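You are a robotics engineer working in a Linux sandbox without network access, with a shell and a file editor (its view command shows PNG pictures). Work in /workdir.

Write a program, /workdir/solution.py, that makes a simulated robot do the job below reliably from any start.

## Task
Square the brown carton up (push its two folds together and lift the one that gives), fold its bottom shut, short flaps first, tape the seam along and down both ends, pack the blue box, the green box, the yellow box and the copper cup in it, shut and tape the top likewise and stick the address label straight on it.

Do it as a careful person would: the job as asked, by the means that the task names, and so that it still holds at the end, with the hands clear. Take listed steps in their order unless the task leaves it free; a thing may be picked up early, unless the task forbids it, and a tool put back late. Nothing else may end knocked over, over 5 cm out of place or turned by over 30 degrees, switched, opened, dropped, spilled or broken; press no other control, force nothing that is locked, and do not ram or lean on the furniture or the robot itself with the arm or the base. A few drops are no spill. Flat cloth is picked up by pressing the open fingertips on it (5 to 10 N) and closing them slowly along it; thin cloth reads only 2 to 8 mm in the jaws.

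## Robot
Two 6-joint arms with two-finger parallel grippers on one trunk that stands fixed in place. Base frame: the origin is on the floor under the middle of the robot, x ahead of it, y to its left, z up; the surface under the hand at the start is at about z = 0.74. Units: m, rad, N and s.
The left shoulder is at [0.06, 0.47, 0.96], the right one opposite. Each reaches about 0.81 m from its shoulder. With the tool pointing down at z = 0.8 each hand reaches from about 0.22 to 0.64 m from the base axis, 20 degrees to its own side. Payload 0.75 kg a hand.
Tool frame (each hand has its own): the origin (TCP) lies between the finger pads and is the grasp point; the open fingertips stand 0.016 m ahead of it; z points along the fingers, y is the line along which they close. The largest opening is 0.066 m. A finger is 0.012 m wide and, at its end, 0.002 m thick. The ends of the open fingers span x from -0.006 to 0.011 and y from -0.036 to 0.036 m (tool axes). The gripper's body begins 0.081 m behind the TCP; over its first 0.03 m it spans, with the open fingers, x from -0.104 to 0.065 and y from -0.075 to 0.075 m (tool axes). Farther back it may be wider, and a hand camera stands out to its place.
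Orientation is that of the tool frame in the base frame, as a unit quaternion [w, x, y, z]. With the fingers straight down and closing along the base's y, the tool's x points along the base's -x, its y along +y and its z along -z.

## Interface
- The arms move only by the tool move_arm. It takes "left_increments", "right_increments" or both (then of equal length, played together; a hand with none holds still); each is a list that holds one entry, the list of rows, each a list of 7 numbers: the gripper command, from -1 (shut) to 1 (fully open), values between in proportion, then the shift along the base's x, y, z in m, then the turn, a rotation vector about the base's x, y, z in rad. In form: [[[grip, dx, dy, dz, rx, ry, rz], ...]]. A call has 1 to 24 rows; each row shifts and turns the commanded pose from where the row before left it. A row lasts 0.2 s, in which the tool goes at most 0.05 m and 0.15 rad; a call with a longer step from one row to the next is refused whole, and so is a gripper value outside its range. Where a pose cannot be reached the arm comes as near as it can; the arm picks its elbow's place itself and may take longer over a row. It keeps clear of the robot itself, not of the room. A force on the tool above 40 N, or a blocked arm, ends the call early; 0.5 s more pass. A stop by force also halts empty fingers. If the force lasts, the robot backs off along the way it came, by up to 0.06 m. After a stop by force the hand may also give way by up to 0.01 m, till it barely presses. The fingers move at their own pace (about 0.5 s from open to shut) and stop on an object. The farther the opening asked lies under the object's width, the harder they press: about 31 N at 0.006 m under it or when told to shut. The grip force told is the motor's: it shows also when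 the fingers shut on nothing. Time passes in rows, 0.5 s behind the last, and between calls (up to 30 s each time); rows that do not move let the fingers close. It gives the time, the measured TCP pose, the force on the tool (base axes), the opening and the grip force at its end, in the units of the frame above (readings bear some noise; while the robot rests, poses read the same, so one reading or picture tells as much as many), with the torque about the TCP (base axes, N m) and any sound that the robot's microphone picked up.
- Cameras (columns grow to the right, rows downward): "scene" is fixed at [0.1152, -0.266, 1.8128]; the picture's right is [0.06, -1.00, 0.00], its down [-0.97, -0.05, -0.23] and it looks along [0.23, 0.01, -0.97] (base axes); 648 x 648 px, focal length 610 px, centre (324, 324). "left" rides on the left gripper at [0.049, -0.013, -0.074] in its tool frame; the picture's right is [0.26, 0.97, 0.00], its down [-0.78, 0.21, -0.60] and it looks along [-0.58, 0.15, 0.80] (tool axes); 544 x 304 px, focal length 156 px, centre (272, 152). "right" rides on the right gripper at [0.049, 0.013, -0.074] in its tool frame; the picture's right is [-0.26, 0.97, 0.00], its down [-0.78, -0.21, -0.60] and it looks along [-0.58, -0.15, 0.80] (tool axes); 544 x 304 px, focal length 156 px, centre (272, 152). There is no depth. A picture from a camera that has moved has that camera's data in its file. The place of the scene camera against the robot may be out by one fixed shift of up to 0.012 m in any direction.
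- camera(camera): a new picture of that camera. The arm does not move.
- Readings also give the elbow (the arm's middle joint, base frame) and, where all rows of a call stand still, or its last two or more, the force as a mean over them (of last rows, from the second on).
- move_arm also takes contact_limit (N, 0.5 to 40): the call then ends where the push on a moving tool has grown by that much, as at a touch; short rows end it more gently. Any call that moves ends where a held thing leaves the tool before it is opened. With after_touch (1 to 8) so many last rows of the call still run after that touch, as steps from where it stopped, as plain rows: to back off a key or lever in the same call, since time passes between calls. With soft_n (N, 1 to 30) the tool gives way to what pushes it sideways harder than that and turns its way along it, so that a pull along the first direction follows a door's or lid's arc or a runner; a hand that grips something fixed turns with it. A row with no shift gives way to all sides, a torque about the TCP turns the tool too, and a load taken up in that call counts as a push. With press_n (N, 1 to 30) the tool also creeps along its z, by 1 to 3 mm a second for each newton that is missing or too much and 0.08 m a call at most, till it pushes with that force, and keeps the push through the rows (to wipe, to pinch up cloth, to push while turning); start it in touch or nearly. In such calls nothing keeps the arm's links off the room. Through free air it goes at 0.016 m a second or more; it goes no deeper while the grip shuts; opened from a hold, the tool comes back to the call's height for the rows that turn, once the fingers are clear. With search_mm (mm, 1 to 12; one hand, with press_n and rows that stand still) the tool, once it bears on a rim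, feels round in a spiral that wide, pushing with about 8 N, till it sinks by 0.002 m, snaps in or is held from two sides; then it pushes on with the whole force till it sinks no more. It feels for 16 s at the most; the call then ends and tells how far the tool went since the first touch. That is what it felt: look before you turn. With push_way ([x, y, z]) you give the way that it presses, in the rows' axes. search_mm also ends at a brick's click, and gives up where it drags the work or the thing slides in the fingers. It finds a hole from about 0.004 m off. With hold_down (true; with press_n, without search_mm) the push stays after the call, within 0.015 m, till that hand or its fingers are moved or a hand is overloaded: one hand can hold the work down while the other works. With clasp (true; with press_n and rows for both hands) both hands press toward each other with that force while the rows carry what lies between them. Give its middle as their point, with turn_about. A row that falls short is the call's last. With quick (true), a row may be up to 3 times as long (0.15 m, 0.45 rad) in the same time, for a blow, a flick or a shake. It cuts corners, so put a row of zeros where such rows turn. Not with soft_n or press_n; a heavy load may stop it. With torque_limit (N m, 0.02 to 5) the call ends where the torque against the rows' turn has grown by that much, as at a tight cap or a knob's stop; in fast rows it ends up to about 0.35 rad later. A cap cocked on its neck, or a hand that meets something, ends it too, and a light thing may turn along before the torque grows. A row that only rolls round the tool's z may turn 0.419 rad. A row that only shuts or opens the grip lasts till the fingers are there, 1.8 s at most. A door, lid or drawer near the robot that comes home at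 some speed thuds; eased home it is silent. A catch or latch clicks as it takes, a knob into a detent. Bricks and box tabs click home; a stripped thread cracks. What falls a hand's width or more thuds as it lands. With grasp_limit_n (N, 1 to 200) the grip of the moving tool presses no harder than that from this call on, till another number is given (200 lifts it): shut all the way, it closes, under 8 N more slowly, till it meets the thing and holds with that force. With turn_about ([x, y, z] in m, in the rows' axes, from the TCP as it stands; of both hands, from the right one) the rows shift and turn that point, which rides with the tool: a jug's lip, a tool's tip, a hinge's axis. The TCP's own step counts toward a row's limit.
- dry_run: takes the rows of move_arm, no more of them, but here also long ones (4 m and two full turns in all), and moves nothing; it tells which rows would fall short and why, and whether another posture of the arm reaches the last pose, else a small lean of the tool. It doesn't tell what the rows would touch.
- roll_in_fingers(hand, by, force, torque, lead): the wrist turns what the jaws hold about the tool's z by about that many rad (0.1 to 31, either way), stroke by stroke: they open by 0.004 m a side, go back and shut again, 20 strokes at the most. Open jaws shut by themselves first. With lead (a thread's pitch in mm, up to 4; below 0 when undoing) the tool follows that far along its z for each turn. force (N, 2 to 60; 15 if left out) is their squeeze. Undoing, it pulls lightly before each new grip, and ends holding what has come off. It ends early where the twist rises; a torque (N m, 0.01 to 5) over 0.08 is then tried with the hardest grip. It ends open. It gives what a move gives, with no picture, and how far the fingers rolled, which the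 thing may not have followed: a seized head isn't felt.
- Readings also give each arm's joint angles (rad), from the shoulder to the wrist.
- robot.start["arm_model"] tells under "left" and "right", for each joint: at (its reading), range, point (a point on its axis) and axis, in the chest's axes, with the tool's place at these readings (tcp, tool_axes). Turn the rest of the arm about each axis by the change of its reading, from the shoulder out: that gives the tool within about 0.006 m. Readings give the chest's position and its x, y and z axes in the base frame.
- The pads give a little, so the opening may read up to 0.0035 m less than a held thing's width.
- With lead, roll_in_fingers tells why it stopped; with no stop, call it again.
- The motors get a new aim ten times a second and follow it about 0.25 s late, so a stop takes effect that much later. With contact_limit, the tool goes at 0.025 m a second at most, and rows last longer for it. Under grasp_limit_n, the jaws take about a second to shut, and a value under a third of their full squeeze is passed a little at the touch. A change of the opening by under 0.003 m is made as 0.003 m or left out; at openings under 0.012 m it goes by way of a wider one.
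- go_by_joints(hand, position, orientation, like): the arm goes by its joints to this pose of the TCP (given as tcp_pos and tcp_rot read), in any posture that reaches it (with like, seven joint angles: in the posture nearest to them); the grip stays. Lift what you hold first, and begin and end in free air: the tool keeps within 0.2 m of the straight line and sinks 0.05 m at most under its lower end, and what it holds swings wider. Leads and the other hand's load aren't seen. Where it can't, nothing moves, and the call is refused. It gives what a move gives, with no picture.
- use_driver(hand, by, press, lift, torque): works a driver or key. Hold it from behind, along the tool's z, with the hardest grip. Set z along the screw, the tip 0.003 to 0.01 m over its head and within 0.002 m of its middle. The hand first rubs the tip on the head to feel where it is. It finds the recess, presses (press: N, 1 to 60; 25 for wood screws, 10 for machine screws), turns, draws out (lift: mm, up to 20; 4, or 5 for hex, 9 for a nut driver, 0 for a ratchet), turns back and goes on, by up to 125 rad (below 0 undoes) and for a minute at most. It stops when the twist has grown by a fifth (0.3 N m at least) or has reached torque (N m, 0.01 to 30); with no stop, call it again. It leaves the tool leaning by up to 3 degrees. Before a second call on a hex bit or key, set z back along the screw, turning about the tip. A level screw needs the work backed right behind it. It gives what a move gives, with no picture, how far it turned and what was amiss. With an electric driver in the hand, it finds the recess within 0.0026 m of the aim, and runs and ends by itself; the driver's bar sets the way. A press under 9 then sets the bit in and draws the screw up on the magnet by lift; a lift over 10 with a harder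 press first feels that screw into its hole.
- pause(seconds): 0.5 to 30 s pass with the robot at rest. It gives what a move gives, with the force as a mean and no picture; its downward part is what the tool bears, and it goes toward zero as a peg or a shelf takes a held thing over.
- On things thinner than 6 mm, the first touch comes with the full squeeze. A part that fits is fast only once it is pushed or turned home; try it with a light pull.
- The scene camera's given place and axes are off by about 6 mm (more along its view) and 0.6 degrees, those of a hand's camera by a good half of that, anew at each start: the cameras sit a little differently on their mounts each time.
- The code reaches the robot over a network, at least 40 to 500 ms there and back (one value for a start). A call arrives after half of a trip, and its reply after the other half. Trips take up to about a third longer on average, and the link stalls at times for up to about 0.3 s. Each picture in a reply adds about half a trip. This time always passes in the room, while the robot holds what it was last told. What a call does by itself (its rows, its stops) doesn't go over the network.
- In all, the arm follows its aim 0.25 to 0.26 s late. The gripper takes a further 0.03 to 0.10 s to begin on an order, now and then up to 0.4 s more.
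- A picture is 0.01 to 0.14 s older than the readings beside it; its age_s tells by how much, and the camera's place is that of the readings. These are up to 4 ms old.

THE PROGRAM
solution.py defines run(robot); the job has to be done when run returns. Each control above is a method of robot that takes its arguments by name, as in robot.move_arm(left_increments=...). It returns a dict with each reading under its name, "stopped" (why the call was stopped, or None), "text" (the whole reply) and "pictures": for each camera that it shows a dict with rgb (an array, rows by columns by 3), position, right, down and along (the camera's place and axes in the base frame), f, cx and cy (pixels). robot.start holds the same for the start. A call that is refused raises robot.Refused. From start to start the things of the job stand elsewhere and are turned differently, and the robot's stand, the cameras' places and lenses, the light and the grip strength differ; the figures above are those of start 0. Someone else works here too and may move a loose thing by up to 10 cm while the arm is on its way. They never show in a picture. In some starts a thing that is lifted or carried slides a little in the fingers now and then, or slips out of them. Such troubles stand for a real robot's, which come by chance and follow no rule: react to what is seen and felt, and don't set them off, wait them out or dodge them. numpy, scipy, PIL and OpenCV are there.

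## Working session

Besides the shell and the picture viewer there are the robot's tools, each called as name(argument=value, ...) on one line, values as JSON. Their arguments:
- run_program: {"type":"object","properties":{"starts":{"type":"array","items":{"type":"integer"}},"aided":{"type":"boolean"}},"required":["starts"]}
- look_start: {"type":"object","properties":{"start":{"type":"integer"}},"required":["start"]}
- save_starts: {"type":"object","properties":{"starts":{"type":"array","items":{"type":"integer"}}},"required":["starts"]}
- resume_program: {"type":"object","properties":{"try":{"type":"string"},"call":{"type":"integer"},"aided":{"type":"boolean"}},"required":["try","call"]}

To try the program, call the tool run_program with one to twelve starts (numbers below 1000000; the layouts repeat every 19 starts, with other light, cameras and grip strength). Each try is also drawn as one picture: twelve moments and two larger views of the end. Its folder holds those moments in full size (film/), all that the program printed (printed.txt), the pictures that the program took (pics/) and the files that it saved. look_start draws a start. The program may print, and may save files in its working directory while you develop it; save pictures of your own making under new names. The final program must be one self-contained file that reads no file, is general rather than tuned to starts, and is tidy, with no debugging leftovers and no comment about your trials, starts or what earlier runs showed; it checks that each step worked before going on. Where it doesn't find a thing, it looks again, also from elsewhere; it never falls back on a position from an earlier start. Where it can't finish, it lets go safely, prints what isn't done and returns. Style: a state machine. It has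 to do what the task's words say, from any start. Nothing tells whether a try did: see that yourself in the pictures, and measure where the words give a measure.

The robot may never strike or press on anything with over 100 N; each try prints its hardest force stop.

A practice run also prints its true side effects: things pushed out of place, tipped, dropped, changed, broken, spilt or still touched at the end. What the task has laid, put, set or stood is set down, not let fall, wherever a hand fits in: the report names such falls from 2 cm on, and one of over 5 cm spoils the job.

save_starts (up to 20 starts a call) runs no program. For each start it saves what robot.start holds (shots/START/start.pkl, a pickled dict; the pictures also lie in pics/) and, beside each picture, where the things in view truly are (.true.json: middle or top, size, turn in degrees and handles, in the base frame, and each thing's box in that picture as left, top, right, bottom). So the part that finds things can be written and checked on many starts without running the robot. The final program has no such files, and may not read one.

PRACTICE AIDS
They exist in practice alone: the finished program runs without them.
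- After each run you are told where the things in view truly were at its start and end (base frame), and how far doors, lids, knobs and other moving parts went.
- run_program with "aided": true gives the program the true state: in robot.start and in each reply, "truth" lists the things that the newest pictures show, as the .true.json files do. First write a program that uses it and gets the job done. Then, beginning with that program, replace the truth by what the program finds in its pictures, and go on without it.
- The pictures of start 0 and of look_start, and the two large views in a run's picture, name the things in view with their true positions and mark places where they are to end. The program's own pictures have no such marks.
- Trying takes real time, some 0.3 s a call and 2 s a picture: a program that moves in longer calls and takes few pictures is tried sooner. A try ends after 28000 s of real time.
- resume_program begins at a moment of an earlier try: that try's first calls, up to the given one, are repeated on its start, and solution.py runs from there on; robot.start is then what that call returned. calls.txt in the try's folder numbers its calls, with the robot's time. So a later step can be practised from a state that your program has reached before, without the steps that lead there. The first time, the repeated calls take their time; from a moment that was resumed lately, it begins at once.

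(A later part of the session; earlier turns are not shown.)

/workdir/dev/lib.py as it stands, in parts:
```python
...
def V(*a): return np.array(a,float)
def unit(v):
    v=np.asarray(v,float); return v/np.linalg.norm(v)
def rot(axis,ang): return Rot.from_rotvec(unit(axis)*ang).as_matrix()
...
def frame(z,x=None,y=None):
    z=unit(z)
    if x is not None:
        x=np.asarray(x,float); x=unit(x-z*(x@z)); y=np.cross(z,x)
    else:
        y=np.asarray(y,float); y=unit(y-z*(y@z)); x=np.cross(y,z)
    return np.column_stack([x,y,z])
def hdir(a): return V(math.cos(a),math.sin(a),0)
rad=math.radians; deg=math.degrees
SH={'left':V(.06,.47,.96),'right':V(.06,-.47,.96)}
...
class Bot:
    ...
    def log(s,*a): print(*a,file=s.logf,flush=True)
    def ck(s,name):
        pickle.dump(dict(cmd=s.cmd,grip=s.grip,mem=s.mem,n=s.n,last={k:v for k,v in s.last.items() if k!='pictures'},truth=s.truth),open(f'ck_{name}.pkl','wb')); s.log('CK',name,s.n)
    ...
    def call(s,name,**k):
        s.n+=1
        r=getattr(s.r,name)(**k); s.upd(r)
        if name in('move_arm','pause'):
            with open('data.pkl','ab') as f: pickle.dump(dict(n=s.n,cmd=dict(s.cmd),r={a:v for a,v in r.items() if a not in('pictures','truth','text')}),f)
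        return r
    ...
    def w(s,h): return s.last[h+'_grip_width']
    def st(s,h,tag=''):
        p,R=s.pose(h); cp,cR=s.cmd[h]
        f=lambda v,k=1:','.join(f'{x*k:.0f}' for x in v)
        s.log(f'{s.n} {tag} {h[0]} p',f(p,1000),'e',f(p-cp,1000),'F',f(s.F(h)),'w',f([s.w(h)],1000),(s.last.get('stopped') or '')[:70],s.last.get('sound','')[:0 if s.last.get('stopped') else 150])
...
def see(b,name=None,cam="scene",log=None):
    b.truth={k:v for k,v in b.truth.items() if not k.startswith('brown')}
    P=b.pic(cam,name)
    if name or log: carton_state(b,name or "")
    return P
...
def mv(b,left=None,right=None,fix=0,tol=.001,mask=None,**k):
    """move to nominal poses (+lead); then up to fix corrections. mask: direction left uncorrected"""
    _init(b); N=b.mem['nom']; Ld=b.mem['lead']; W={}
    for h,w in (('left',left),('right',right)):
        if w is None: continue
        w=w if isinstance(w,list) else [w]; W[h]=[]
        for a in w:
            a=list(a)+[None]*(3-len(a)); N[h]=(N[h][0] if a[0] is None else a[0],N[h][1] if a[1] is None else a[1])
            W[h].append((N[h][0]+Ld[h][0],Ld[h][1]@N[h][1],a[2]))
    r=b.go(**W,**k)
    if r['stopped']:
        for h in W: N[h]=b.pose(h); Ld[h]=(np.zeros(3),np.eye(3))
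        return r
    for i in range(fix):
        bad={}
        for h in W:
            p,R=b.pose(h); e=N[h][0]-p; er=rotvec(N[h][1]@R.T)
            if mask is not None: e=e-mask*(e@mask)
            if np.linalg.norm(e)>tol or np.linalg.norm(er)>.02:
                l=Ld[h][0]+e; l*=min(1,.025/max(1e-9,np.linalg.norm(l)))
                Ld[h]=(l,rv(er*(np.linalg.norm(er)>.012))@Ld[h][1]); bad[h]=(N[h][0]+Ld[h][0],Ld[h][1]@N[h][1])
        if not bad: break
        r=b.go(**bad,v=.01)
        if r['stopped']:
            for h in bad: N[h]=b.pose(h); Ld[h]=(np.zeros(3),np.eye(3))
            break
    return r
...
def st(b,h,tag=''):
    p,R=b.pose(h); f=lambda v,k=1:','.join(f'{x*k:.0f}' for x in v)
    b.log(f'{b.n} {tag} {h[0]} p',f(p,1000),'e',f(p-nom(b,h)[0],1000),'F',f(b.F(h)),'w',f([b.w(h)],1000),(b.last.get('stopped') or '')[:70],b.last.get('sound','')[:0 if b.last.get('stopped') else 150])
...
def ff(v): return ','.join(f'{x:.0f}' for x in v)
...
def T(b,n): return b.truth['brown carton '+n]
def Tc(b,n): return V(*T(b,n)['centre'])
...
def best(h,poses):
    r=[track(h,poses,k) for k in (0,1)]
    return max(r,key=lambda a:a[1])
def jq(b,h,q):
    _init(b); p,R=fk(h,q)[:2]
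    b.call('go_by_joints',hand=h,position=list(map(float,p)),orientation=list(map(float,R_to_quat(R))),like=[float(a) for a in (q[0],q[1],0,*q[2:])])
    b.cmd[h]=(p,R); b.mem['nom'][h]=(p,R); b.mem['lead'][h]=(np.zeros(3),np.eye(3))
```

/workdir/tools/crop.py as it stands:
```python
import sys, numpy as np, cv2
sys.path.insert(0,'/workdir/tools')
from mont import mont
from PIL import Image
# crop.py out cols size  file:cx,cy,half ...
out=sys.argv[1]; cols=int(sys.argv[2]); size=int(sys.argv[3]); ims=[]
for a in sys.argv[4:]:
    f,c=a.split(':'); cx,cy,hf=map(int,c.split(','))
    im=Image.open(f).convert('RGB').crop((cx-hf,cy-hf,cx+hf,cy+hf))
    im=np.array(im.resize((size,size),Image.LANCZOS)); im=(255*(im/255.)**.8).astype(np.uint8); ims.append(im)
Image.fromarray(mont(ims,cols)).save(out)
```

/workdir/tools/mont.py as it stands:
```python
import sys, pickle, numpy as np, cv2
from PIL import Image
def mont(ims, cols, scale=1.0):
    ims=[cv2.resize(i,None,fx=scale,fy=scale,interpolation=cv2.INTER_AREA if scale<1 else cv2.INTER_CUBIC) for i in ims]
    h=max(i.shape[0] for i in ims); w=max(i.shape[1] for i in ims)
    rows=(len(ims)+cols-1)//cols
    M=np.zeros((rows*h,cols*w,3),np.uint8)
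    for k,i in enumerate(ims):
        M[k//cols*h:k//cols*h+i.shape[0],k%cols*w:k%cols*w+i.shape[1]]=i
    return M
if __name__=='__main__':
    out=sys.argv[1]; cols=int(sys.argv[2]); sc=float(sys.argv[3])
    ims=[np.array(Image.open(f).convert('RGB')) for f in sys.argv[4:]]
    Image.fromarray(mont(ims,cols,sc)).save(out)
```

View /workdir/view/a.png

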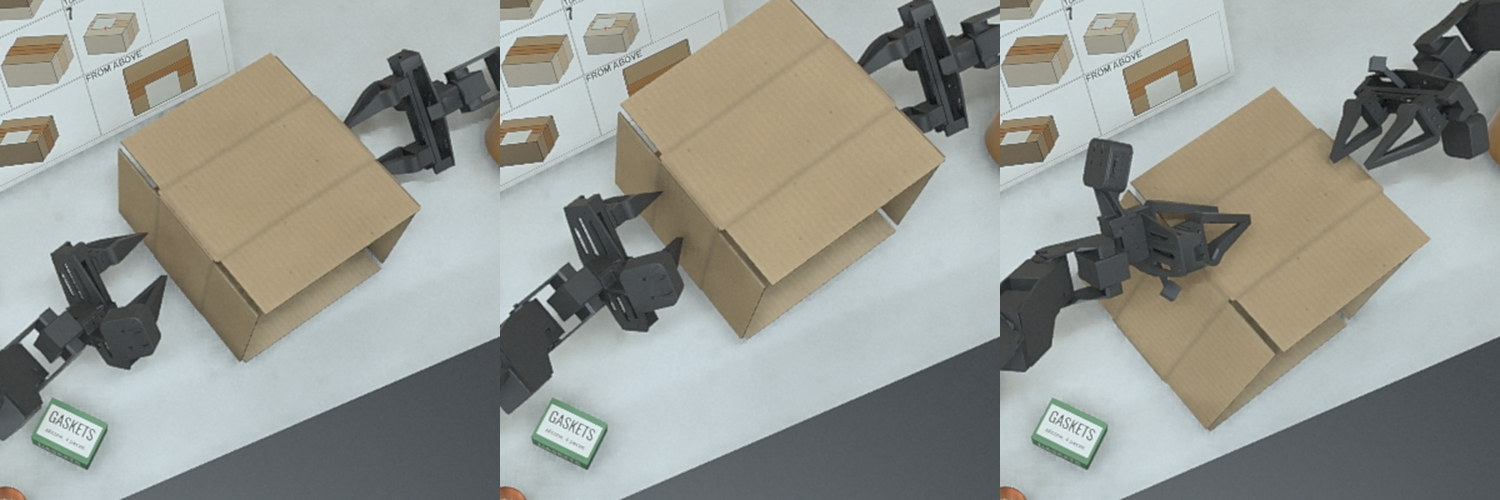

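```bash
cd /workdir
cat >> dev/lib.py <<'E'
def cent(b,tag=''):
    b.log(b.n,tag,' '.join(f"{''.join(w[0] if w!='back' else 'k' for w in n.split()[2:]) or 'c'}({ff(V(*t['centre'])*1000)})"+(f"={t['now']:.0f}" if 'now' in t else f"y{t['yaw']:.0f}t{t['tilt']}") for n,t in sorted(b.truth.items()) if 'carton' in n and 'centre' in t))
E
cat > solution.py <<'E'
import sys; sys.path.insert(0,'/workdir/dev')
from lib import *
def hand(h,C,u,beta,tau,gap,flip,half=.1135):
    n=-u if h=='right' else u
    d=rot(-u,beta)@-Z
    R=frame(n*math.cos(tau)+d*math.sin(tau),x=flip*(-n*math.sin(tau)+d*math.cos(tau)))
    return C-n*(half+gap)-R@V(-.006*flip,0,.016),R
def run(robot):
    b=Bot(robot,ck='/workdir/runs/032_start6/ck_a.pkl')
    u=hdir(rad(-78)); v=np.cross(Z,u); C=V(.426,-.2035,.84); tau=rad(15); fl={'left':1,'right':-1}
    H=lambda C,be,gap:{h:hand(h,C,u,rad(be),tau,gap,fl[h]) for h in SH}
    mv(b,**H(C,-45,.003),v=.005,fix=2,tol=.0015)
    g=-.012
    mv(b,**H(C,-45,g),v=.005,fix=1,mask=u); st(b,'left'); st(b,'right'); see(b,'s0')
    for z in (.01,.025,.05,.08):
        mv(b,**H(C+Z*z,-45,g),v=.01,fix=1,mask=u,tol=.002)
    st(b,'left'); st(b,'right'); see(b,'s1')
    for be in range(-30,46,15):
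        mv(b,**H(C+Z*.08-v*(be+45)/90*.05,be,g),v=.01,fix=1,mask=u,tol=.002)
        if be==0: st(b,'left'); st(b,'right'); see(b,'s2')
    st(b,'left'); st(b,'right'); see(b,'s3'); cent(b); b.ck('b')
E
```

```text
(no output)
```

resume_program(try="032_start6", call=151, aided=true)

```text
start 6: the program ran to its end; ended at 244 s after 29 calls; force stops 0; side effects: spares carton right is still touched; spares carton left is still touched; spares carton does not stay where it was left; picture: runs/033_start6/film.png
truly, at the start (base frame, m): brown carton middle [0.404, -0.076, 0.742], turned -85.0 degrees; blue box middle [0.508, 0.161, 0.756], turned -2.0 degrees; brown carton inside top [0.359, -0.08, 0.818], turned -85.0 degrees; green box middle [0.279, 0.096, 0.754], turned -139.0 degrees; yellow box middle [0.394, 0.172, 0.752], turned 152.0 degrees; copper cup middle [0.222, 0.193, 0.761], turned -90.0 degrees; address label middle [0.4, 0.306, 0.815], turned -93.0 degrees; brown carton left bottom flap middle [0.316, -0.048, 0.748], turned to 0.0 degrees (shut 90.0, open 0.0); brown carton front bottom flap middle [0.315, -0.084, 0.742], turned to 0.0 degrees (shut 90.0, open 0.0); brown carton left wall middle [0.401, -0.041, 0.748], turned to 2.0 degrees (shut 90.0, open 0.0); label feeder middle [0.426, 0.305, 0.777], turned -93.0 degrees; brown carton back bottom flap middle [0.328, -0.233, 0.751], turned to 0.0 degrees (shut 90.0, open 0.0); brown carton back wall middle [0.416, -0.225, 0.751], turned to 178.0 degrees (shut 90.0, open 0.0); brown carton left top flap middle [0.486, -0.034, 0.748], turned to 0.0 degrees (shut 90.0, open 0.0); brown carton front top flap middle [0.492, -0.069, 0.742], turned to 0.0 degrees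 (shut 90.0, open 0.0); brown carton back top flap middle [0.505, -0.218, 0.751], turned to 0.0 degrees (shut 90.0, open 0.0)
truly, at the end (base frame, m): brown carton middle [0.285, -0.225, 0.918], turned -94.0 degrees; blue box middle [0.508, 0.161, 0.756], turned -2.0 degrees; brown carton inside top [0.362, -0.235, 0.96], turned -94.0 degrees; green box middle [0.279, 0.096, 0.754], turned -139.0 degrees; copper cup middle [0.222, 0.193, 0.761], turned -90.0 degrees; address label middle [0.4, 0.306, 0.815], turned -93.0 degrees; brown carton left wall middle [0.369, -0.102, 0.927], turned to 103.9 degrees (shut 90.0, open 0.0); brown carton right wall middle [0.353, -0.324, 0.908], turned to 103.9 degrees (shut 90.0, open 0.0); brown carton left top flap middle [0.368, -0.095, 0.842], turned to -0.0 degrees (shut 90.0, open 0.0); brown carton right bottom flap middle [0.354, -0.331, 0.993], turned to 0.0 degrees (shut 90.0, open 0.0); brown carton left bottom flap middle [0.37, -0.109, 1.011], turned to -0.0 degrees (shut 90.0, open 0.0); brown carton right top flap middle [0.351, -0.317, 0.823], turned to 0.0 degrees (shut 90.0, open 0.0); brown carton back wall middle [0.436, -0.2, 0.917], turned to 76.1 degrees (shut 90.0, open 0.0); brown carton back top flap middle [0.435, -0.193, 0.829], turned to 0.0 degrees (shut 90.0, open 0.0); brown carton back bottom flap middle [0.438, -0.208, 1.006], turned to 0.0 degrees (shut 90.0, open 0.0); brown carton front bottom flap middle [0.287, -0.233, 1.006], turned to 1.1 degrees (shut 90.0, open 0.0)
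truly, parts that move: brown carton left bottom flap turns from 90 (shut) to 0 (open) degrees: 0 at the start, 0 to 0 on the way, -0 at the end; brown carton front bottom flap turns from 90 (shut) to 0 (open) degrees: 0 at the start, 0 to 1.3 on the way, 1.1 at the end; brown carton left wall turns from 90 (shut) to 0 (open) degrees: 2 at the start, 2 to 108.5 on the way, 103.9 at the end; brown carton back bottom flap turns from 90 (shut) to 0 (open) degrees: 0 at the start, 0 to 0 on the way, 0 at the end; brown carton back wall turns from 90 (shut) to 0 (open) degrees: 178 at the start, 71.5 to 178 on the way, 76.1 at the end; brown carton left top flap turns from 90 (shut) to 0 (open) degrees: 0 at the start, 0 to 0 on the way, -0 at the end; brown carton front top flap turns from 90 (shut) to 0 (open) degrees: 0 at the start, 0 to 0.1 on the way, 0.1 at the end; brown carton back top flap turns from 90 (shut) to 0 (open) degrees: 0 at the start, 0 to 0 on the way, 0 at the end
```

```bash
cd /workdir; cd $(ls -d runs/*|tail -1); pwd; cat log.txt|cut -c1-700; python3 ../../tools/crop.py ../../view/a.png 3 500 p_s{1,2,3}.png:440,280,200
```

```text
/workdir/runs/033_start6
156  l p 414,-76,837 e 11,11,-2 F 6,9,3 w 56  
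156  r p 456,-334,842 e 4,-15,3 F -2,-13,-1 w 56  
157 s0 c[0.433, -0.21, 0.743] yaw-81.0 tilt1 fbf=1 kbf=0 ktf=0 kw=85 lbf=-0 ltf=-0 lw=95 rbf=0 rtf=0 rw=95
165  l p 410,-75,901 e 7,12,-18 F 9,1,-10 w 56  
165  r p 455,-331,919 e 3,-12,-0 F 6,-13,-5 w 56  
166 s1 c[0.433, -0.208, 0.816] yaw-81.0 tilt3 kbf=0 ktf=0 kw=87 lbf=-0 ltf=-0 lw=93 rbf=0 rtf=0 rw=93
172  l p 378,-82,897 e 1,11,-21 F -2,12,-7 w 56  
172  r p 427,-334,921 e 1,-9,3 F -4,-11,-2 w 56  
173 s2 c[0.34, -0.228, 0.84] yaw-85.0 tilt45 fbf=1 kbf=0 ktf=0 kw=78 lbf=-0 ltf=-0 lw=102 rbf=0 rtf=0 rw=102
179  l p 359,-85,919 e 7,13,-0 F 0,21,1 w 56  
179  r p 402,-341,919 e 1,-11,0 F -9,-15,4 w 57  
180 s3 c[0.285, -0.225, 0.918] yaw-94.0 tilt91 fbf=1 kbf=0 ktf=0 kw=76 lbf=-0 ltf=-0 lw=104 rbf=0 rtf=0 rw=104
180  c(285,-225,918)y-94t91 kbf(438,-208,1006)=0 ktf(435,-193,829)=0 kw(437,-200,917)=76 fbf(287,-233,1006)=1 lbf(370,-109,1011)=-0 ltf(368,-94,842)=-0 lw(369,-102,927)=104 rbf(354,-331,993)=0 rtf(351,-317,823)=0 rw(353,-324,908)=104
CK b 180
```

View /workdir/view/a.png

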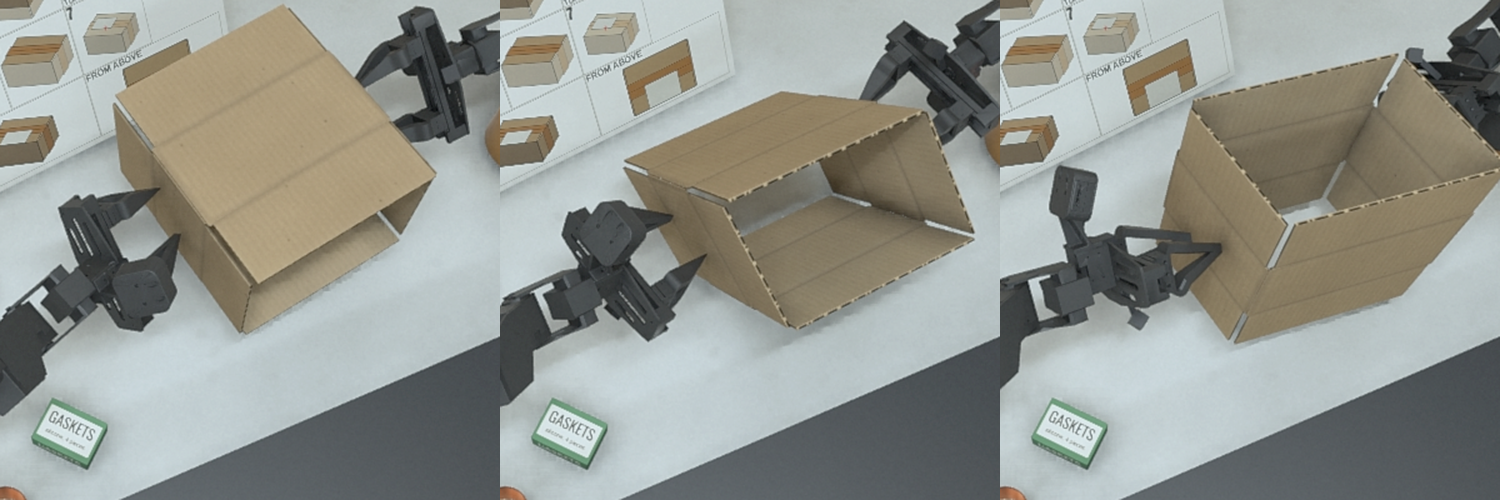

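```bash
cd /workdir
sed -i 's/l\*=min(1,.025\//l*=min(1,.045\//' dev/lib.py
cat >> dev/lib.py <<'E'
def clasp_pose(h,C,u,beta,tau,gap,flip,half=.1135):
    n=-u if h=='right' else u
    d=rot(-u,beta)@-Z
    R=frame(n*math.cos(tau)+d*math.sin(tau),x=flip*(-n*math.sin(tau)+d*math.cos(tau)))
    return C-n*(half+gap)-R@V(-.006*flip,0,.016),R
def ang(b,*ns): return ' '.join(f"{n}={T(b,n)['now']:.1f}" if 'brown carton '+n in b.truth else f'{n}=?' for n in ns)
E
cat > solution.py <<'E'
import sys; sys.path.insert(0,'/workdir/dev')
from lib import *
def run(robot):
    b=Bot(robot,ck='/workdir/runs/033_start6/ck_b.pkl')
    u=hdir(rad(-78)); v=np.cross(Z,u); C=V(.426,-.2035,.84)-v*.05; tau=rad(15); fl={'left':1,'right':-1}
    H=lambda C,be,gap:{h:clasp_pose(h,C,u,rad(be),tau,gap,fl[h]) for h in SH}
    for z in (.05,.028): mv(b,**H(C+Z*z,45,-.012),v=.01,fix=1,mask=u,tol=.002)
    see(b); cent(b,'down')
    mv(b,**H(C+Z*.028,45,.03),v=.005); see(b,'s0'); cent(b,'free')
    mv(b,**H(C+Z*.2,45,.05),v=.03); b.ck('a')
    see(b); cent(b,'free')
    W=Tc(b,'right wall'); Lw=Tc(b,'left wall'); Kw=Tc(b,'back wall'); M=(W+Lw)/2
    e=unit(Kw-M); n=np.cross(Z,e)   # n inward of right wall
    b.log(n)
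    hinge=V(W[0],W[1],.9145)
    R=frame(n*math.sin(rad(30))-Z*math.cos(rad(30)),x=-n)
    def P(a,r=.06,off=.008):
        a=rad(a); d=Z*math.cos(a)+n*math.sin(a); o=-n*math.cos(a)+Z*math.sin(a)
        return hinge+d*r+o*off-R@V(0,0,.016),R
    Q,m=best('right',[(P(-10)[0]+Z*.08,R),P(-10),P(120)]); b.log(m,Q[0]); mv(b,right=(None,None,-1)); jq(b,'right',Q[0])
    mv(b,right=P(-10),fix=1); b.ck('b')
    for top in (45,90,110,135):
        mv(b,right=[P(a,off=.003) for a in range(0,top+1,5)],v=.006,fix=1); see(b); b.log(top,ang(b,'right bottom flap')); st(b,'right')
        if top==110: see(b,'s1')
        mv(b,right=[P(a,off=.003) for a in range(top,-11,-10)],v=.015); see(b); b.log('  rest',ang(b,'right bottom flap'))
    b.call('pause',seconds=10); see(b,'s2'); cent(b)
E
```

```text
(no output)
```

resume_program(try="033_start6", call=180, aided=true)

```text
start 6: the program ran to its end; ended at 306 s after 36 calls; force stops 0; side effects: none; picture: runs/034_start6/film.png
truly, at the start (base frame, m): brown carton middle [0.404, -0.076, 0.742], turned -85.0 degrees; blue box middle [0.508, 0.161, 0.756], turned -2.0 degrees; brown carton inside top [0.359, -0.08, 0.818], turned -85.0 degrees; green box middle [0.279, 0.096, 0.754], turned -139.0 degrees; yellow box middle [0.394, 0.172, 0.752], turned 152.0 degrees; copper cup middle [0.222, 0.193, 0.761], turned -90.0 degrees; address label middle [0.4, 0.306, 0.815], turned -93.0 degrees; brown carton left bottom flap middle [0.316, -0.048, 0.748], turned to 0.0 degrees (shut 90.0, open 0.0); brown carton front bottom flap middle [0.315, -0.084, 0.742], turned to 0.0 degrees (shut 90.0, open 0.0); brown carton left wall middle [0.401, -0.041, 0.748], turned to 2.0 degrees (shut 90.0,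 open 0.0); label feeder middle [0.426, 0.305, 0.777], turned -93.0 degrees; brown carton back bottom flap middle [0.328, -0.233, 0.751], turned to 0.0 degrees (shut 90.0, open 0.0); brown carton back wall middle [0.416, -0.225, 0.751], turned to 178.0 degrees (shut 90.0, open 0.0); brown carton left top flap middle [0.486, -0.034, 0.748], turned to 0.0 degrees (shut 90.0, open 0.0); brown carton front top flap middle [0.492, -0.069, 0.742], turned to 0.0 degrees (shut 90.0, open 0.0); brown carton back top flap middle [0.505, -0.218, 0.751], turned to 0.0 degrees (shut 90.0, open 0.0)
truly, at the end (base frame, m): brown carton middle [0.262, -0.156, 0.866], turned -88.0 degrees; blue box middle [0.508, 0.161, 0.756], turned -2.0 degrees; brown carton inside top [0.338, -0.153, 0.911], turned -88.0 degrees; green box middle [0.279, 0.096, 0.754], turned -139.0 degrees; yellow box middle [0.394, 0.172, 0.752], turned 152.0 degrees; copper cup middle [0.222, 0.193, 0.761], turned -90.0 degrees; address label middle [0.4, 0.306, 0.815], turned -93.0 degrees; brown carton right bottom flap middle [0.343, -0.265, 0.951], turned to 1.5 degrees (shut 90.0, open 0.0); brown carton left bottom flap middle [0.334, -0.042, 0.951], turned to -0.0 degrees (shut 90.0, open 0.0); brown carton right wall middle [0.343, -0.266, 0.866], turned to 89.0 degrees (shut 90.0, open 0.0); brown carton front bottom flap middle [0.262, -0.156, 0.955], turned to 1.1 degrees (shut 90.0, open 0.0); brown carton back bottom flap middle [0.415, -0.152, 0.955], turned to 0.0 degrees (shut 90.0, open 0.0); brown carton left wall middle [0.334, -0.042, 0.866], turned to 89.0 degrees (shut 90.0, open 0.0); brown carton right top flap middle [0.343, -0.266, 0.782], turned to 0.0 degrees (shut 90.0, open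 0.0); brown carton back wall middle [0.415, -0.152, 0.866], turned to 91.0 degrees (shut 90.0, open 0.0); brown carton left top flap middle [0.334, -0.042, 0.782], turned to -0.0 degrees (shut 90.0, open 0.0)
truly, parts that move: brown carton left bottom flap turns from 90 (shut) to 0 (open) degrees: 0 at the start, 0 to 0 on the way, -0 at the end; brown carton front bottom flap turns from 90 (shut) to 0 (open) degrees: 0 at the start, 0 to 1.3 on the way, 1.1 at the end; brown carton left wall turns from 90 (shut) to 0 (open) degrees: 2 at the start, 2 to 108.5 on the way, 89 at the end; brown carton back bottom flap turns from 90 (shut) to 0 (open) degrees: 0 at the start, 0 to 0 on the way, 0 at the end; brown carton back wall turns from 90 (shut) to 0 (open) degrees: 178 at the start, 71.5 to 178 on the way, 91 at the end; brown carton left top flap turns from 90 (shut) to 0 (open) degrees: 0 at the start, 0 to 0 on the way, -0 at the end; brown carton front top flap turns from 90 (shut) to 0 (open) degrees: 0 at the start, 0 to 0.3 on the way, 0.3 at the end; brown carton back top flap turns from 90 (shut) to 0 (open) degrees: 0 at the start, 0 to 0.3 on the way, 0.3 at the end
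```

```bash
cd /workdir; cd $(ls -d runs/*|tail -1); pwd; cat log.txt|cut -c1-700; python3 ../../tools/crop.py ../../view/a.png 3 500 p_s{0,1,2}.png:440,300,200
```

```text
/workdir/runs/034_start6
185 down c(278,-234,869)y-91t90 kbf(428,-202,958)=0 ktf(427,-198,780)=0 kw(427,-200,869)=76 lbf(355,-107,957)=-0 ltf(354,-103,787)=-0 lw(354,-105,872)=104 rbf(351,-331,951)=0 rtf(350,-327,781)=0 rw(351,-329,866)=104
187 s0 c[0.269, -0.233, 0.866] yaw-87.0 tilt90 kbf=0 ktf=0 kw=82 lbf=-0 ltf=-0 lw=98 rbf=0 rtf=0 rw=98
187 free c(269,-233,866)y-87t90 kbf(420,-202,955)=0 ktf(419,-202,778)=0 kw(420,-202,866)=82 lbf(338,-106,951)=-0 ltf(338,-106,782)=-0 lw(338,-106,866)=98 rbf(351,-329,951)=0 rtf(351,-329,782)=0 rw(351,-329,866)=98
CK a 188
189 free c(269,-233,866)y-87t90 kbf(420,-202,955)=0 kw(420,-202,866)=82 fbf(270,-233,955)=1 lbf(338,-106,951)=-0 ltf(338,-106,782)=-0 lw(338,-106,866)=98 rbf(351,-329,951)=0 rtf(351,-329,782)=0 rw(351,-329,866)=98
[-0.2011  0.9796  0.    ]
0.6300570781433097 [ 0.0546 -0.1372  1.795   0.5173  1.5689 -1.7422]
CK b 193
45 right bottom flap=0.2
196  r p 345,-297,968 e 1,-0,-5 F 5,1,1 w 0  
  rest right bottom flap=0.2
90 right bottom flap=1.5
200  r p 340,-278,932 e -0,0,1 F 1,-1,4 w 0  
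  rest right bottom flap=1.5
110 right bottom flap=1.5
205  r p 339,-281,909 e -2,-1,-2 F -3,-0,2 w 0  
206 s1 c[0.262, -0.156, 0.866] yaw-88.0 tilt90 fbf=1 ftf=0 kbf=0 kw=91 lbf=-0 lw=89 rbf=2 rtf=0 rw=89
  rest right bottom flap=1.5
135 right bottom flap=1.5
212  r p 344,-293,885 e 0,0,-3 F 3,1,2 w 0  
  rest right bottom flap=1.5
216 s2 c[0.262, -0.156, 0.866] yaw-88.0 tilt90 fbf=1 kbf=0 kw=91 lbf=-0 ltf=-0 lw=89 rbf=2 rtf=0 rw=89
216  c(262,-156,866)y-88t90 kbf(415,-152,955)=0 kw(415,-152,866)=91 fbf(262,-156,955)=1 lbf(334,-42,951)=-0 ltf(334,-42,782)=-0 lw(334,-42,866)=89 rbf(343,-265,951)=2 rtf(343,-266,782)=0 rw(343,-266,866)=89
```

View /workdir/view/a.png

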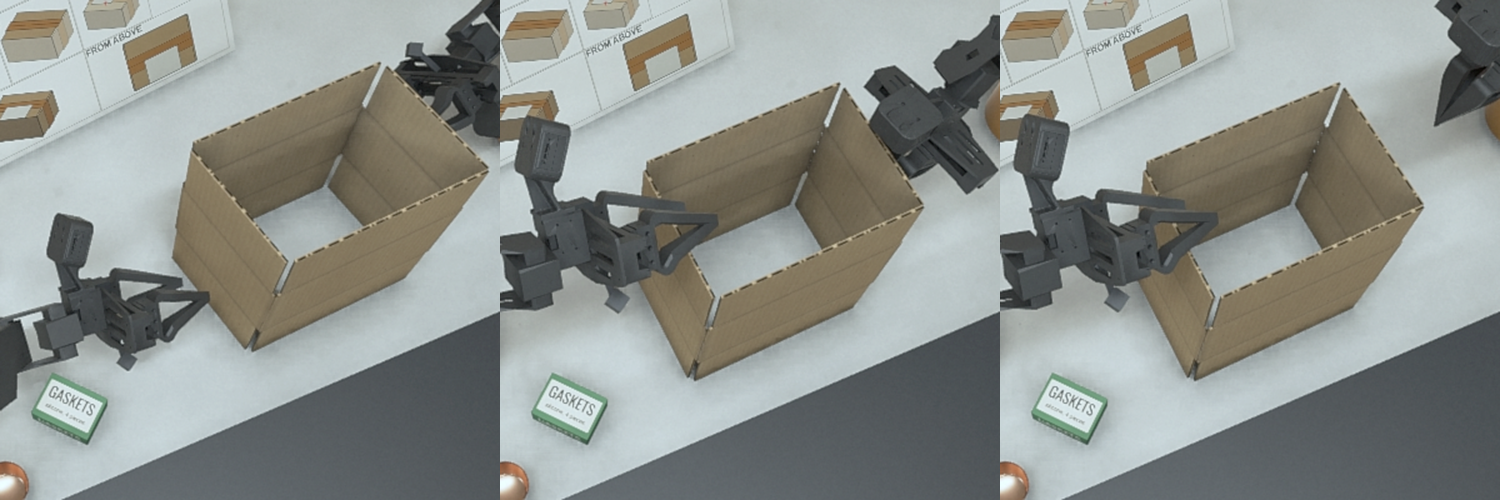

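```bash
cd /workdir
cat > solution.py <<'E'
import sys; sys.path.insert(0,'/workdir/dev')
from lib import *
def run(robot):
    b=Bot(robot,ck='/workdir/runs/034_start6/ck_b.pkl')
    N={'right':V(-.2011,.9796,0),'left':-V(-.2011,.9796,0)}; Hg={'right':V(.351,-.329,.9145),'left':V(.338,-.106,.9145)}
    RR={h:frame(N[h]*math.sin(rad(30))-Z*math.cos(rad(30)),x=-N[h]) for h in SH}
    def P(h,a,r=.06,off=.003):
        n=N[h]; a=rad(a); d=Z*math.cos(a)+n*math.sin(a); o=-n*math.cos(a)+Z*math.sin(a)
        return Hg[h]+d*r+o*off-RR[h]@V(0,0,.016),RR[h]
    h='left'; Q,m=best(h,[(P(h,-10)[0]+Z*.08,RR[h]),P(h,-10),P(h,120)]); b.log(m,Q[0]); mv(b,left=(None,None,-1)); jq(b,h,Q[0])
    mv(b,left=P(h,-10),fix=1); b.ck('b')
    for top in (45,90,110,135):
        mv(b,**{h:[P(h,a) for a in range(0,top+1,5)] for h in SH},v=.006,fix=1); see(b); b.log(top,ang(b,'right bottom flap','left bottom flap')); st(b,'right'); st(b,'left')
        if top in(90,135): see(b,f's{top}')
        mv(b,**{h:[P(h,a) for a in range(top,-11,-10)] for h in SH},v=.015); see(b); b.log('  rest',ang(b,'right bottom flap','left bottom flap'))
    b.call('pause',seconds=10); see(b,'s2'); cent(b); b.ck('c')
E
```

```text
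(no output)
```

resume_program(try="034_start6", call=193, aided=true)

```text
start 6: the program ran to its end; ended at 307 s after 27 calls; force stops 0; side effects: spares carton back bottom is still touched; picture: runs/035_start6/film.png
truly, at the start (base frame, m): brown carton middle [0.404, -0.076, 0.742], turned -85.0 degrees; blue box middle [0.508, 0.161, 0.756], turned -2.0 degrees; brown carton inside top [0.359, -0.08, 0.818], turned -85.0 degrees; green box middle [0.279, 0.096, 0.754], turned -139.0 degrees; yellow box middle [0.394, 0.172, 0.752], turned 152.0 degrees; copper cup middle [0.222, 0.193, 0.761], turned -90.0 degrees; address label middle [0.4, 0.306, 0.815], turned -93.0 degrees; brown carton left bottom flap middle [0.316, -0.048, 0.748], turned to 0.0 degrees (shut 90.0, open 0.0); brown carton front bottom flap middle [0.315, -0.084, 0.742], turned to 0.0 degrees (shut 90.0, open 0.0); brown carton left wall middle [0.401, -0.041, 0.748], turned to 2.0 degrees (shut 90.0, open 0.0); label feeder middle [0.426, 0.305, 0.777], turned -93.0 degrees; brown carton back bottom flap middle [0.328, -0.233, 0.751], turned to 0.0 degrees (shut 90.0, open 0.0); brown carton back wall middle [0.416, -0.225, 0.751], turned to 178.0 degrees (shut 90.0, open 0.0); brown carton left top flap middle [0.486, -0.034, 0.748], turned to 0.0 degrees (shut 90.0, open 0.0); brown carton front top flap middle [0.492, -0.069, 0.742], turned to 0.0 degrees (shut 90.0, open 0.0); brown carton back top flap middle [0.505, -0.218, 0.751], turned to 0.0 degrees (shut 90.0, open 0.0)
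truly, at the end (base frame, m): brown carton middle [0.256, -0.126, 0.871], turned -89.0 degrees; blue box middle [0.508, 0.161, 0.756], turned -2.0 degrees; brown carton inside top [0.334, -0.125, 0.913], turned -89.0 degrees; green box middle [0.279, 0.096, 0.754], turned -139.0 degrees; yellow box middle [0.394, 0.172, 0.752], turned 152.0 degrees; copper cup middle [0.222, 0.193, 0.761], turned -90.0 degrees; address label middle [0.4, 0.306, 0.815], turned -93.0 degrees; brown carton right bottom flap middle [0.337, -0.237, 0.954], turned to 1.1 degrees (shut 90.0, open 0.0); brown carton right wall middle [0.334, -0.237, 0.869], turned to 89.7 degrees (shut 90.0, open 0.0); brown carton back bottom flap middle [0.412, -0.125, 0.955], turned to 0.2 degrees (shut 90.0, open 0.0); brown carton back wall middle [0.41, -0.125, 0.866], turned to 90.3 degrees (shut 90.0, open 0.0); brown carton front bottom flap middle [0.259, -0.126, 0.96], turned to 1.1 degrees (shut 90.0, open 0.0); brown carton right top flap middle [0.332, -0.237, 0.784], turned to 0.0 degrees (shut 90.0, open 0.0); brown carton left bottom flap middle [0.334, -0.013, 0.954], turned to -1.4 degrees (shut 90.0, open 0.0); brown carton left wall middle [0.331, -0.014, 0.869], turned to 89.7 degrees (shut 90.0, open 0.0); brown carton back top flap middle [0.407, -0.125, 0.778], turned to -0.4 degrees (shut 90.0, open 0.0)
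truly, parts that move: brown carton left bottom flap turns from 90 (shut) to 0 (open) degrees: 0 at the start, -1.6 to 0 on the way, -1.4 at the end; brown carton front bottom flap turns from 90 (shut) to 0 (open) degrees: 0 at the start, 0 to 1.1 on the way, 1.1 at the end; brown carton left wall turns from 90 (shut) to 0 (open) degrees: 2 at the start, 2 to 105.5 on the way, 89.7 at the end; brown carton back bottom flap turns from 90 (shut) to 0 (open) degrees: 0 at the start, 0 to 1.3 on the way, 0.2 at the end; brown carton back wall turns from 90 (shut) to 0 (open) degrees: 178 at the start, 74.5 to 178 on the way, 90.3 at the end; brown carton left top flap turns from 90 (shut) to 0 (open) degrees: 0 at the start, 0 to 0 on the way, -0 at the end; brown carton front top flap turns from 90 (shut) to 0 (open) degrees: 0 at the start, 0 to 0.9 on the way, 0.9 at the end; brown carton back top flap turns from 90 (shut) to 0 (open) degrees: 0 at the start, -0.4 to 0.3 on the way, -0.4 at the end
```

```bash
cd /workdir; cd $(ls -d runs/*|tail -1); pwd; cat log.txt|cut -c1-400; python3 ../../tools/crop.py ../../view/a.png 3 500 p_s{90,135,2}.png:440,300,200
```

```text
/workdir/runs/035_start6
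0.20039605976454933 [ 1.0643  0.6788  0.608   0.1539  1.3538 -0.2987]
CK b 197
45 right bottom flap=0.3 left bottom flap=-0.0
200  r p 345,-297,970 e 0,0,-3 F 3,-0,3 w 0  
200  l p 346,-139,974 e 1,-1,1 F -5,11,-2 w 0  
  rest right bottom flap=0.3 left bottom flap=-1.6
203 SHORT left hand out of reach, approached as far as the arm can: row 12 (row 12: the arm is stretched; short by 0.006 m and 0.0 rad)
90 right bottom flap=0.4 left bottom flap=-1.5
204  r p 343,-290,966 e 0,0,0 F 2,-0,4 w 0  left hand out of reach, approached as far as the arm can: row 12 (row 12: the arm is stretched; short by 0.006 m and 0.0 rad)
204  l p 346,-141,969 e 0,0,0 F -3,6,0 w 0  left hand out of reach, approached as far as the arm can: row 12 (row 12: the arm is stretched; short by 0.006 m and 0.0 rad)
205 s90 c[0.265, -0.171, 0.866] yaw-86.0 tilt90 fbf=1 kbf=0 ktf=0 kw=90 lbf=-2 ltf=-0 lw=90 rbf=0 rtf=0 rw=90
206 SHORT left hand out of reach, approached as far as the arm can: row 3 (row 3: the arm is stretched; short by 0.007 m and 0.0 rad)
  rest right bottom flap=1.5 left bottom flap=-1.0
209 SHORT left hand out of reach, approached as far as the arm can: row 2 (row 2: the arm is stretched; short by 0.006 m and 0.0 rad)
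110 right bottom flap=1.3 left bottom flap=-1.5
210  r p 342,-292,964 e 0,0,0 F 1,-1,4 w 0  left hand out of reach, approached as far as the arm can: row 2 (row 2: the arm is stretched; short by 0.006 m and 0.0 rad)
210  l p 345,-142,966 e 0,0,0 F -2,7,-0 w 0  left hand out of reach, approached as far as the arm can: row 2 (row 2: the arm is stretched; short by 0.006 m and 0.0 rad)
211 SHORT left hand out of reach, approached as far as the arm can: row 6 (row 6: the arm is stretched; short by 0.011 m and 0.0 rad)
  rest right bottom flap=1.3 left bottom flap=-1.5
214 SHORT left hand out of reach, approached as far as the arm can: row 4 (row 4: the arm is stretched; short by 0.007 m and 0.0 rad)
135 right bottom flap=1.2 left bottom flap=-1.4
215  r p 347,-284,972 e 0,0,0 F 1,-0,4 w 0  left hand out of reach, approached as far as the arm can: row 4 (row 4: the arm is stretched; short by 0.007 m and 0.0 rad)
215  l p 343,-143,948 e 0,0,0 F -5,10,-1 w 0  left hand out of reach, approached as far as the arm can: row 4 (row 4: the arm is stretched; short by 0.007 m and 0.0 rad)
216 s135 c[0.252, -0.119, 0.866] yaw-89.0 tilt90 fbf=1 kbf=1 ktf=-0 kw=90 lbf=-1 lw=90 rbf=1 rtf=0 rw=90
217 SHORT left hand out of reach, approached as far as the arm can: row 10 (row 10: the arm is stretched; short by 0.008 m and 0.0 rad)
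  rest right bottom flap=1.2 left bottom flap=-1.4
220 s2 c[0.256, -0.126, 0.871] yaw-89.0 tilt92 fbf=1 kbf=0 ktf=-0 kw=90 lbf=-1 lw=90 rbf=1 rtf=0 rw=90
220  c(256,-126,871)y-89t92 kbf(412,-125,955)=0 ktf(407,-125,778)=-0 kw(410,-125,866)=90 fbf(259,-126,960)=1 lbf(334,-13,954)=-1 lw(331,-14,869)=90 rbf(337,-237,954)=1 rtf(332,-237,784)=0 rw(334,-237,869)=90
CK c 220
```

View /workdir/view/a.png

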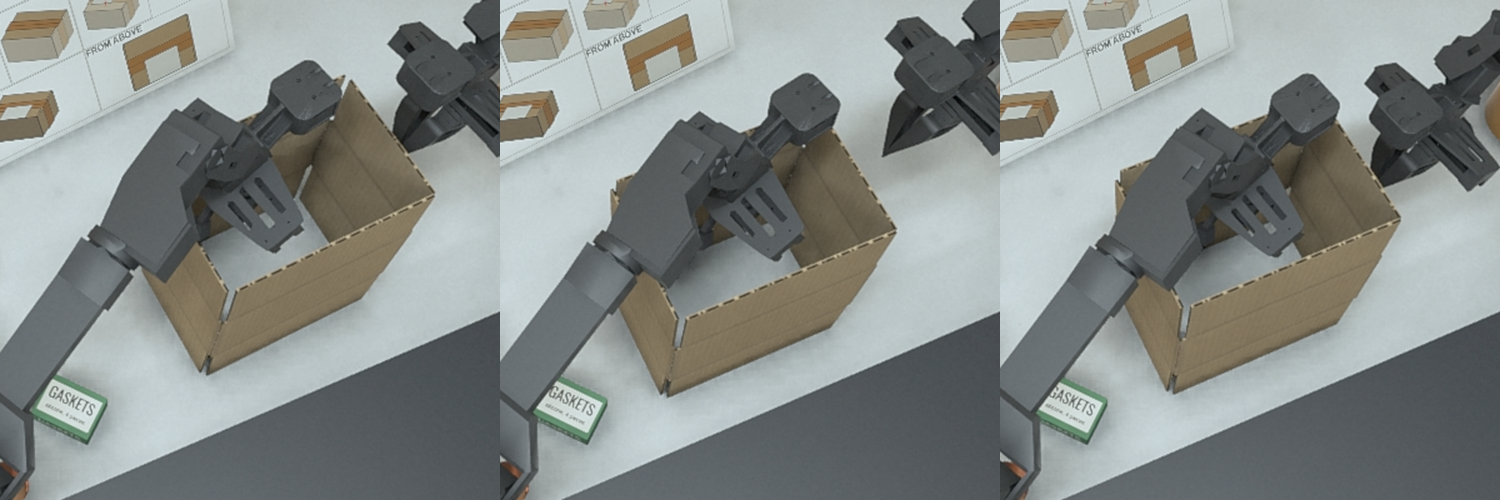

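```bash
cd /workdir; python3 - <<'E'
s=open('solution.py').read()
s=s.replace("RR={h:frame(N[h]*math.sin(rad(30))-Z*math.cos(rad(30)),x=-N[h]) for h in SH}","RR={h:frame(N[h]*math.sin(rad(t))-Z*math.cos(rad(t)),x=-N[h]) for h,t in (('left',48),('right',35))}")
s=s.replace("(P(h,-10)[0]+Z*.08,RR[h]),P(h,-10),P(h,120)","(P(h,-30)[0]+Z*.1,RR[h]),P(h,-30),P(h,120)").replace("mv(b,left=P(h,-10),fix=1)","mv(b,left=P(h,-30),right=P('right',-30),fix=2)")
s=s.replace("r=.06,","r=.052,").replace("range(0,top+1,5)","range(-10,top+1,5)").replace("range(top,-11,-10)","range(top,-31,-10)")
open('solution.py','w').write(s)
E
```

```text
(no output)
```

resume_program(try="034_start6", call=193, aided=true)

```text
start 6: the program ran to its end; ended at 319 s after 30 calls; force stops 2, the hardest at 40 N; side effects: none; picture: runs/036_start6/film.png
truly, at the start (base frame, m): brown carton middle [0.404, -0.076, 0.742], turned -85.0 degrees; blue box middle [0.508, 0.161, 0.756], turned -2.0 degrees; brown carton inside top [0.359, -0.08, 0.818], turned -85.0 degrees; green box middle [0.279, 0.096, 0.754], turned -139.0 degrees; yellow box middle [0.394, 0.172, 0.752], turned 152.0 degrees; copper cup middle [0.222, 0.193, 0.761], turned -90.0 degrees; address label middle [0.4, 0.306, 0.815], turned -93.0 degrees; brown carton left bottom flap middle [0.316, -0.048, 0.748], turned to 0.0 degrees (shut 90.0, open 0.0); brown carton front bottom flap middle [0.315, -0.084, 0.742], turned to 0.0 degrees (shut 90.0, open 0.0); brown carton left wall middle [0.401, -0.041, 0.748], turned to 2.0 degrees (shut 90.0, open 0.0); label feeder middle [0.426, 0.305, 0.777], turned -93.0 degrees; brown carton back bottom flap middle [0.328, -0.233, 0.751], turned to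 0.0 degrees (shut 90.0, open 0.0); brown carton back wall middle [0.416, -0.225, 0.751], turned to 178.0 degrees (shut 90.0, open 0.0); brown carton left top flap middle [0.486, -0.034, 0.748], turned to 0.0 degrees (shut 90.0, open 0.0); brown carton front top flap middle [0.492, -0.069, 0.742], turned to 0.0 degrees (shut 90.0, open 0.0); brown carton back top flap middle [0.505, -0.218, 0.751], turned to 0.0 degrees (shut 90.0, open 0.0)
truly, at the end (base frame, m): brown carton middle [0.265, -0.219, 0.866], turned -91.0 degrees; blue box middle [0.508, 0.161, 0.756], turned -2.0 degrees; brown carton inside top [0.342, -0.22, 0.911], turned -91.0 degrees; green box middle [0.279, 0.096, 0.754], turned -139.0 degrees; copper cup middle [0.222, 0.193, 0.761], turned -90.0 degrees; address label middle [0.4, 0.306, 0.815], turned -93.0 degrees; brown carton left bottom flap middle [0.344, -0.138, 0.932], turned to 61.1 degrees (shut 90.0, open 0.0); brown carton right bottom flap middle [0.34, -0.295, 0.932], turned to 61.0 degrees (shut 90.0, open 0.0); brown carton left wall middle [0.343, -0.105, 0.866], turned to 91.9 degrees (shut 90.0, open 0.0); brown carton right wall middle [0.341, -0.329, 0.866], turned to 91.9 degrees (shut 90.0, open 0.0); brown carton back bottom flap middle [0.418, -0.215, 0.955], turned to 1.5 degrees (shut 90.0, open 0.0); brown carton front bottom flap middle [0.266, -0.219, 0.955], turned to 1.2 degrees (shut 90.0, open 0.0); brown carton left top flap middle [0.343, -0.105, 0.782], turned to -0.0 degrees (shut 90.0, open 0.0); brown carton back wall middle [0.419, -0.215, 0.866], turned to 88.1 degrees (shut 90.0, open 0.0); brown carton right top flap middle [0.341, -0.329, 0.782], turned to 0.0 degrees (shut 90.0, open 0.0);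 brown carton front top flap middle [0.265, -0.219, 0.778], turned to 0.6 degrees (shut 90.0, open 0.0)
truly, parts that move: brown carton left bottom flap turns from 90 (shut) to 0 (open) degrees: 0 at the start, 0 to 109.8 on the way, 61.1 at the end; brown carton front bottom flap turns from 90 (shut) to 0 (open) degrees: 0 at the start, -2.2 to 1.2 on the way, 1.2 at the end; brown carton left wall turns from 90 (shut) to 0 (open) degrees: 2 at the start, 2 to 98.5 on the way, 91.9 at the end; brown carton back bottom flap turns from 90 (shut) to 0 (open) degrees: 0 at the start, -1.9 to 2.2 on the way, 1.5 at the end; brown carton back wall turns from 90 (shut) to 0 (open) degrees: 178 at the start, 81.5 to 178 on the way, 88.1 at the end; brown carton left top flap turns from 90 (shut) to 0 (open) degrees: 0 at the start, 0 to 0 on the way, -0 at the end; brown carton front top flap turns from 90 (shut) to 0 (open) degrees: 0 at the start, 0 to 2 on the way, 0.6 at the end; brown carton back top flap turns from 90 (shut) to 0 (open) degrees: 0 at the start, 0 to 7.5 on the way, 3.5 at the end
```

```bash
cd /workdir; cd $(ls -d runs/*|tail -1); pwd; cat log.txt|cut -c1-200; python3 ../../tools/crop.py ../../view/a.png 3 500 p_s{90,135,2}.png:440,300,200
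```

```text
/workdir/runs/036_start6
0.3502868846898374 [ 1.02    0.351   1.282   0.3858  0.7395 -0.5298]
CK b 198
45 right bottom flap=47.3 left bottom flap=43.2
201  r p 346,-303,964 e -0,1,-3 F 8,-5,1 w 0  
201  l p 346,-127,961 e 3,2,-3 F -6,17,2 w 0  
  rest right bottom flap=21.4 left bottom flap=19.7
90 right bottom flap=85.5 left bottom flap=87.0
206  r p 345,-284,940 e 2,3,10 F -6,-5,23 w 0  
206  l p 347,-148,936 e 1,-3,8 F 3,-1,12 w 0  
207 s90 c[0.267, -0.218, 0.866] yaw-93.0 tilt90 fbf=-1 kbf=-1 kw=88 lbf=87 ltf=-0 lw=92 rbf=86 rtf=0 rw=92
  rest right bottom flap=45.8 left bottom flap=48.2
110 right bottom flap=92.4 left bottom flap=87.2
213  r p 355,-286,934 e 0,0,0 F -2,-2,3 w 0  stopped in row 2 (right hand): the force on the tool passed its limit at 40 N (the readings are from after the stop); the commanded pose is now the me
213  l p 353,-146,936 e 0,0,0 F -1,2,2 w 0  stopped in row 2 (right hand): the force on the tool passed its limit at 40 N (the readings are from after the stop); the commanded pose is now the me
  rest right bottom flap=52.0 left bottom flap=49.2
135 right bottom flap=110.2 left bottom flap=109.6
218  r p 355,-291,923 e 0,0,0 F -3,0,0 w 0  stopped in row 9 (right hand): the force on the tool passed its limit at 40 N (the readings are from after the stop); the commanded pose is now the me
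218  l p 347,-139,920 e 0,0,0 F -4,4,-0 w 0  stopped in row 9 (right hand): the force on the tool passed its limit at 40 N (the readings are from after the stop); the commanded pose is now the me
219 s135 c[0.272, -0.216, 0.866] yaw-92.0 tilt90 fbf=-1 kbf=1 kw=88 lbf=110 ltf=-0 lw=92 rbf=110 rtf=0 rw=92
  rest right bottom flap=61.0 left bottom flap=61.1
223 s2 c[0.265, -0.219, 0.866] yaw-91.0 tilt90 fbf=1 ftf=1 kbf=2 kw=88 lbf=61 ltf=-0 lw=92 rbf=61 rtf=0 rw=92
223  c(265,-219,866)y-91t90 kbf(418,-215,955)=2 kw(419,-215,866)=88 fbf(266,-219,955)=1 ftf(265,-219,778)=1 lbf(344,-138,932)=61 ltf(343,-105,782)=-0 lw(343,-105,866)=92 rbf(340,-295,932)=61 rtf(341,-
CK c 223
```

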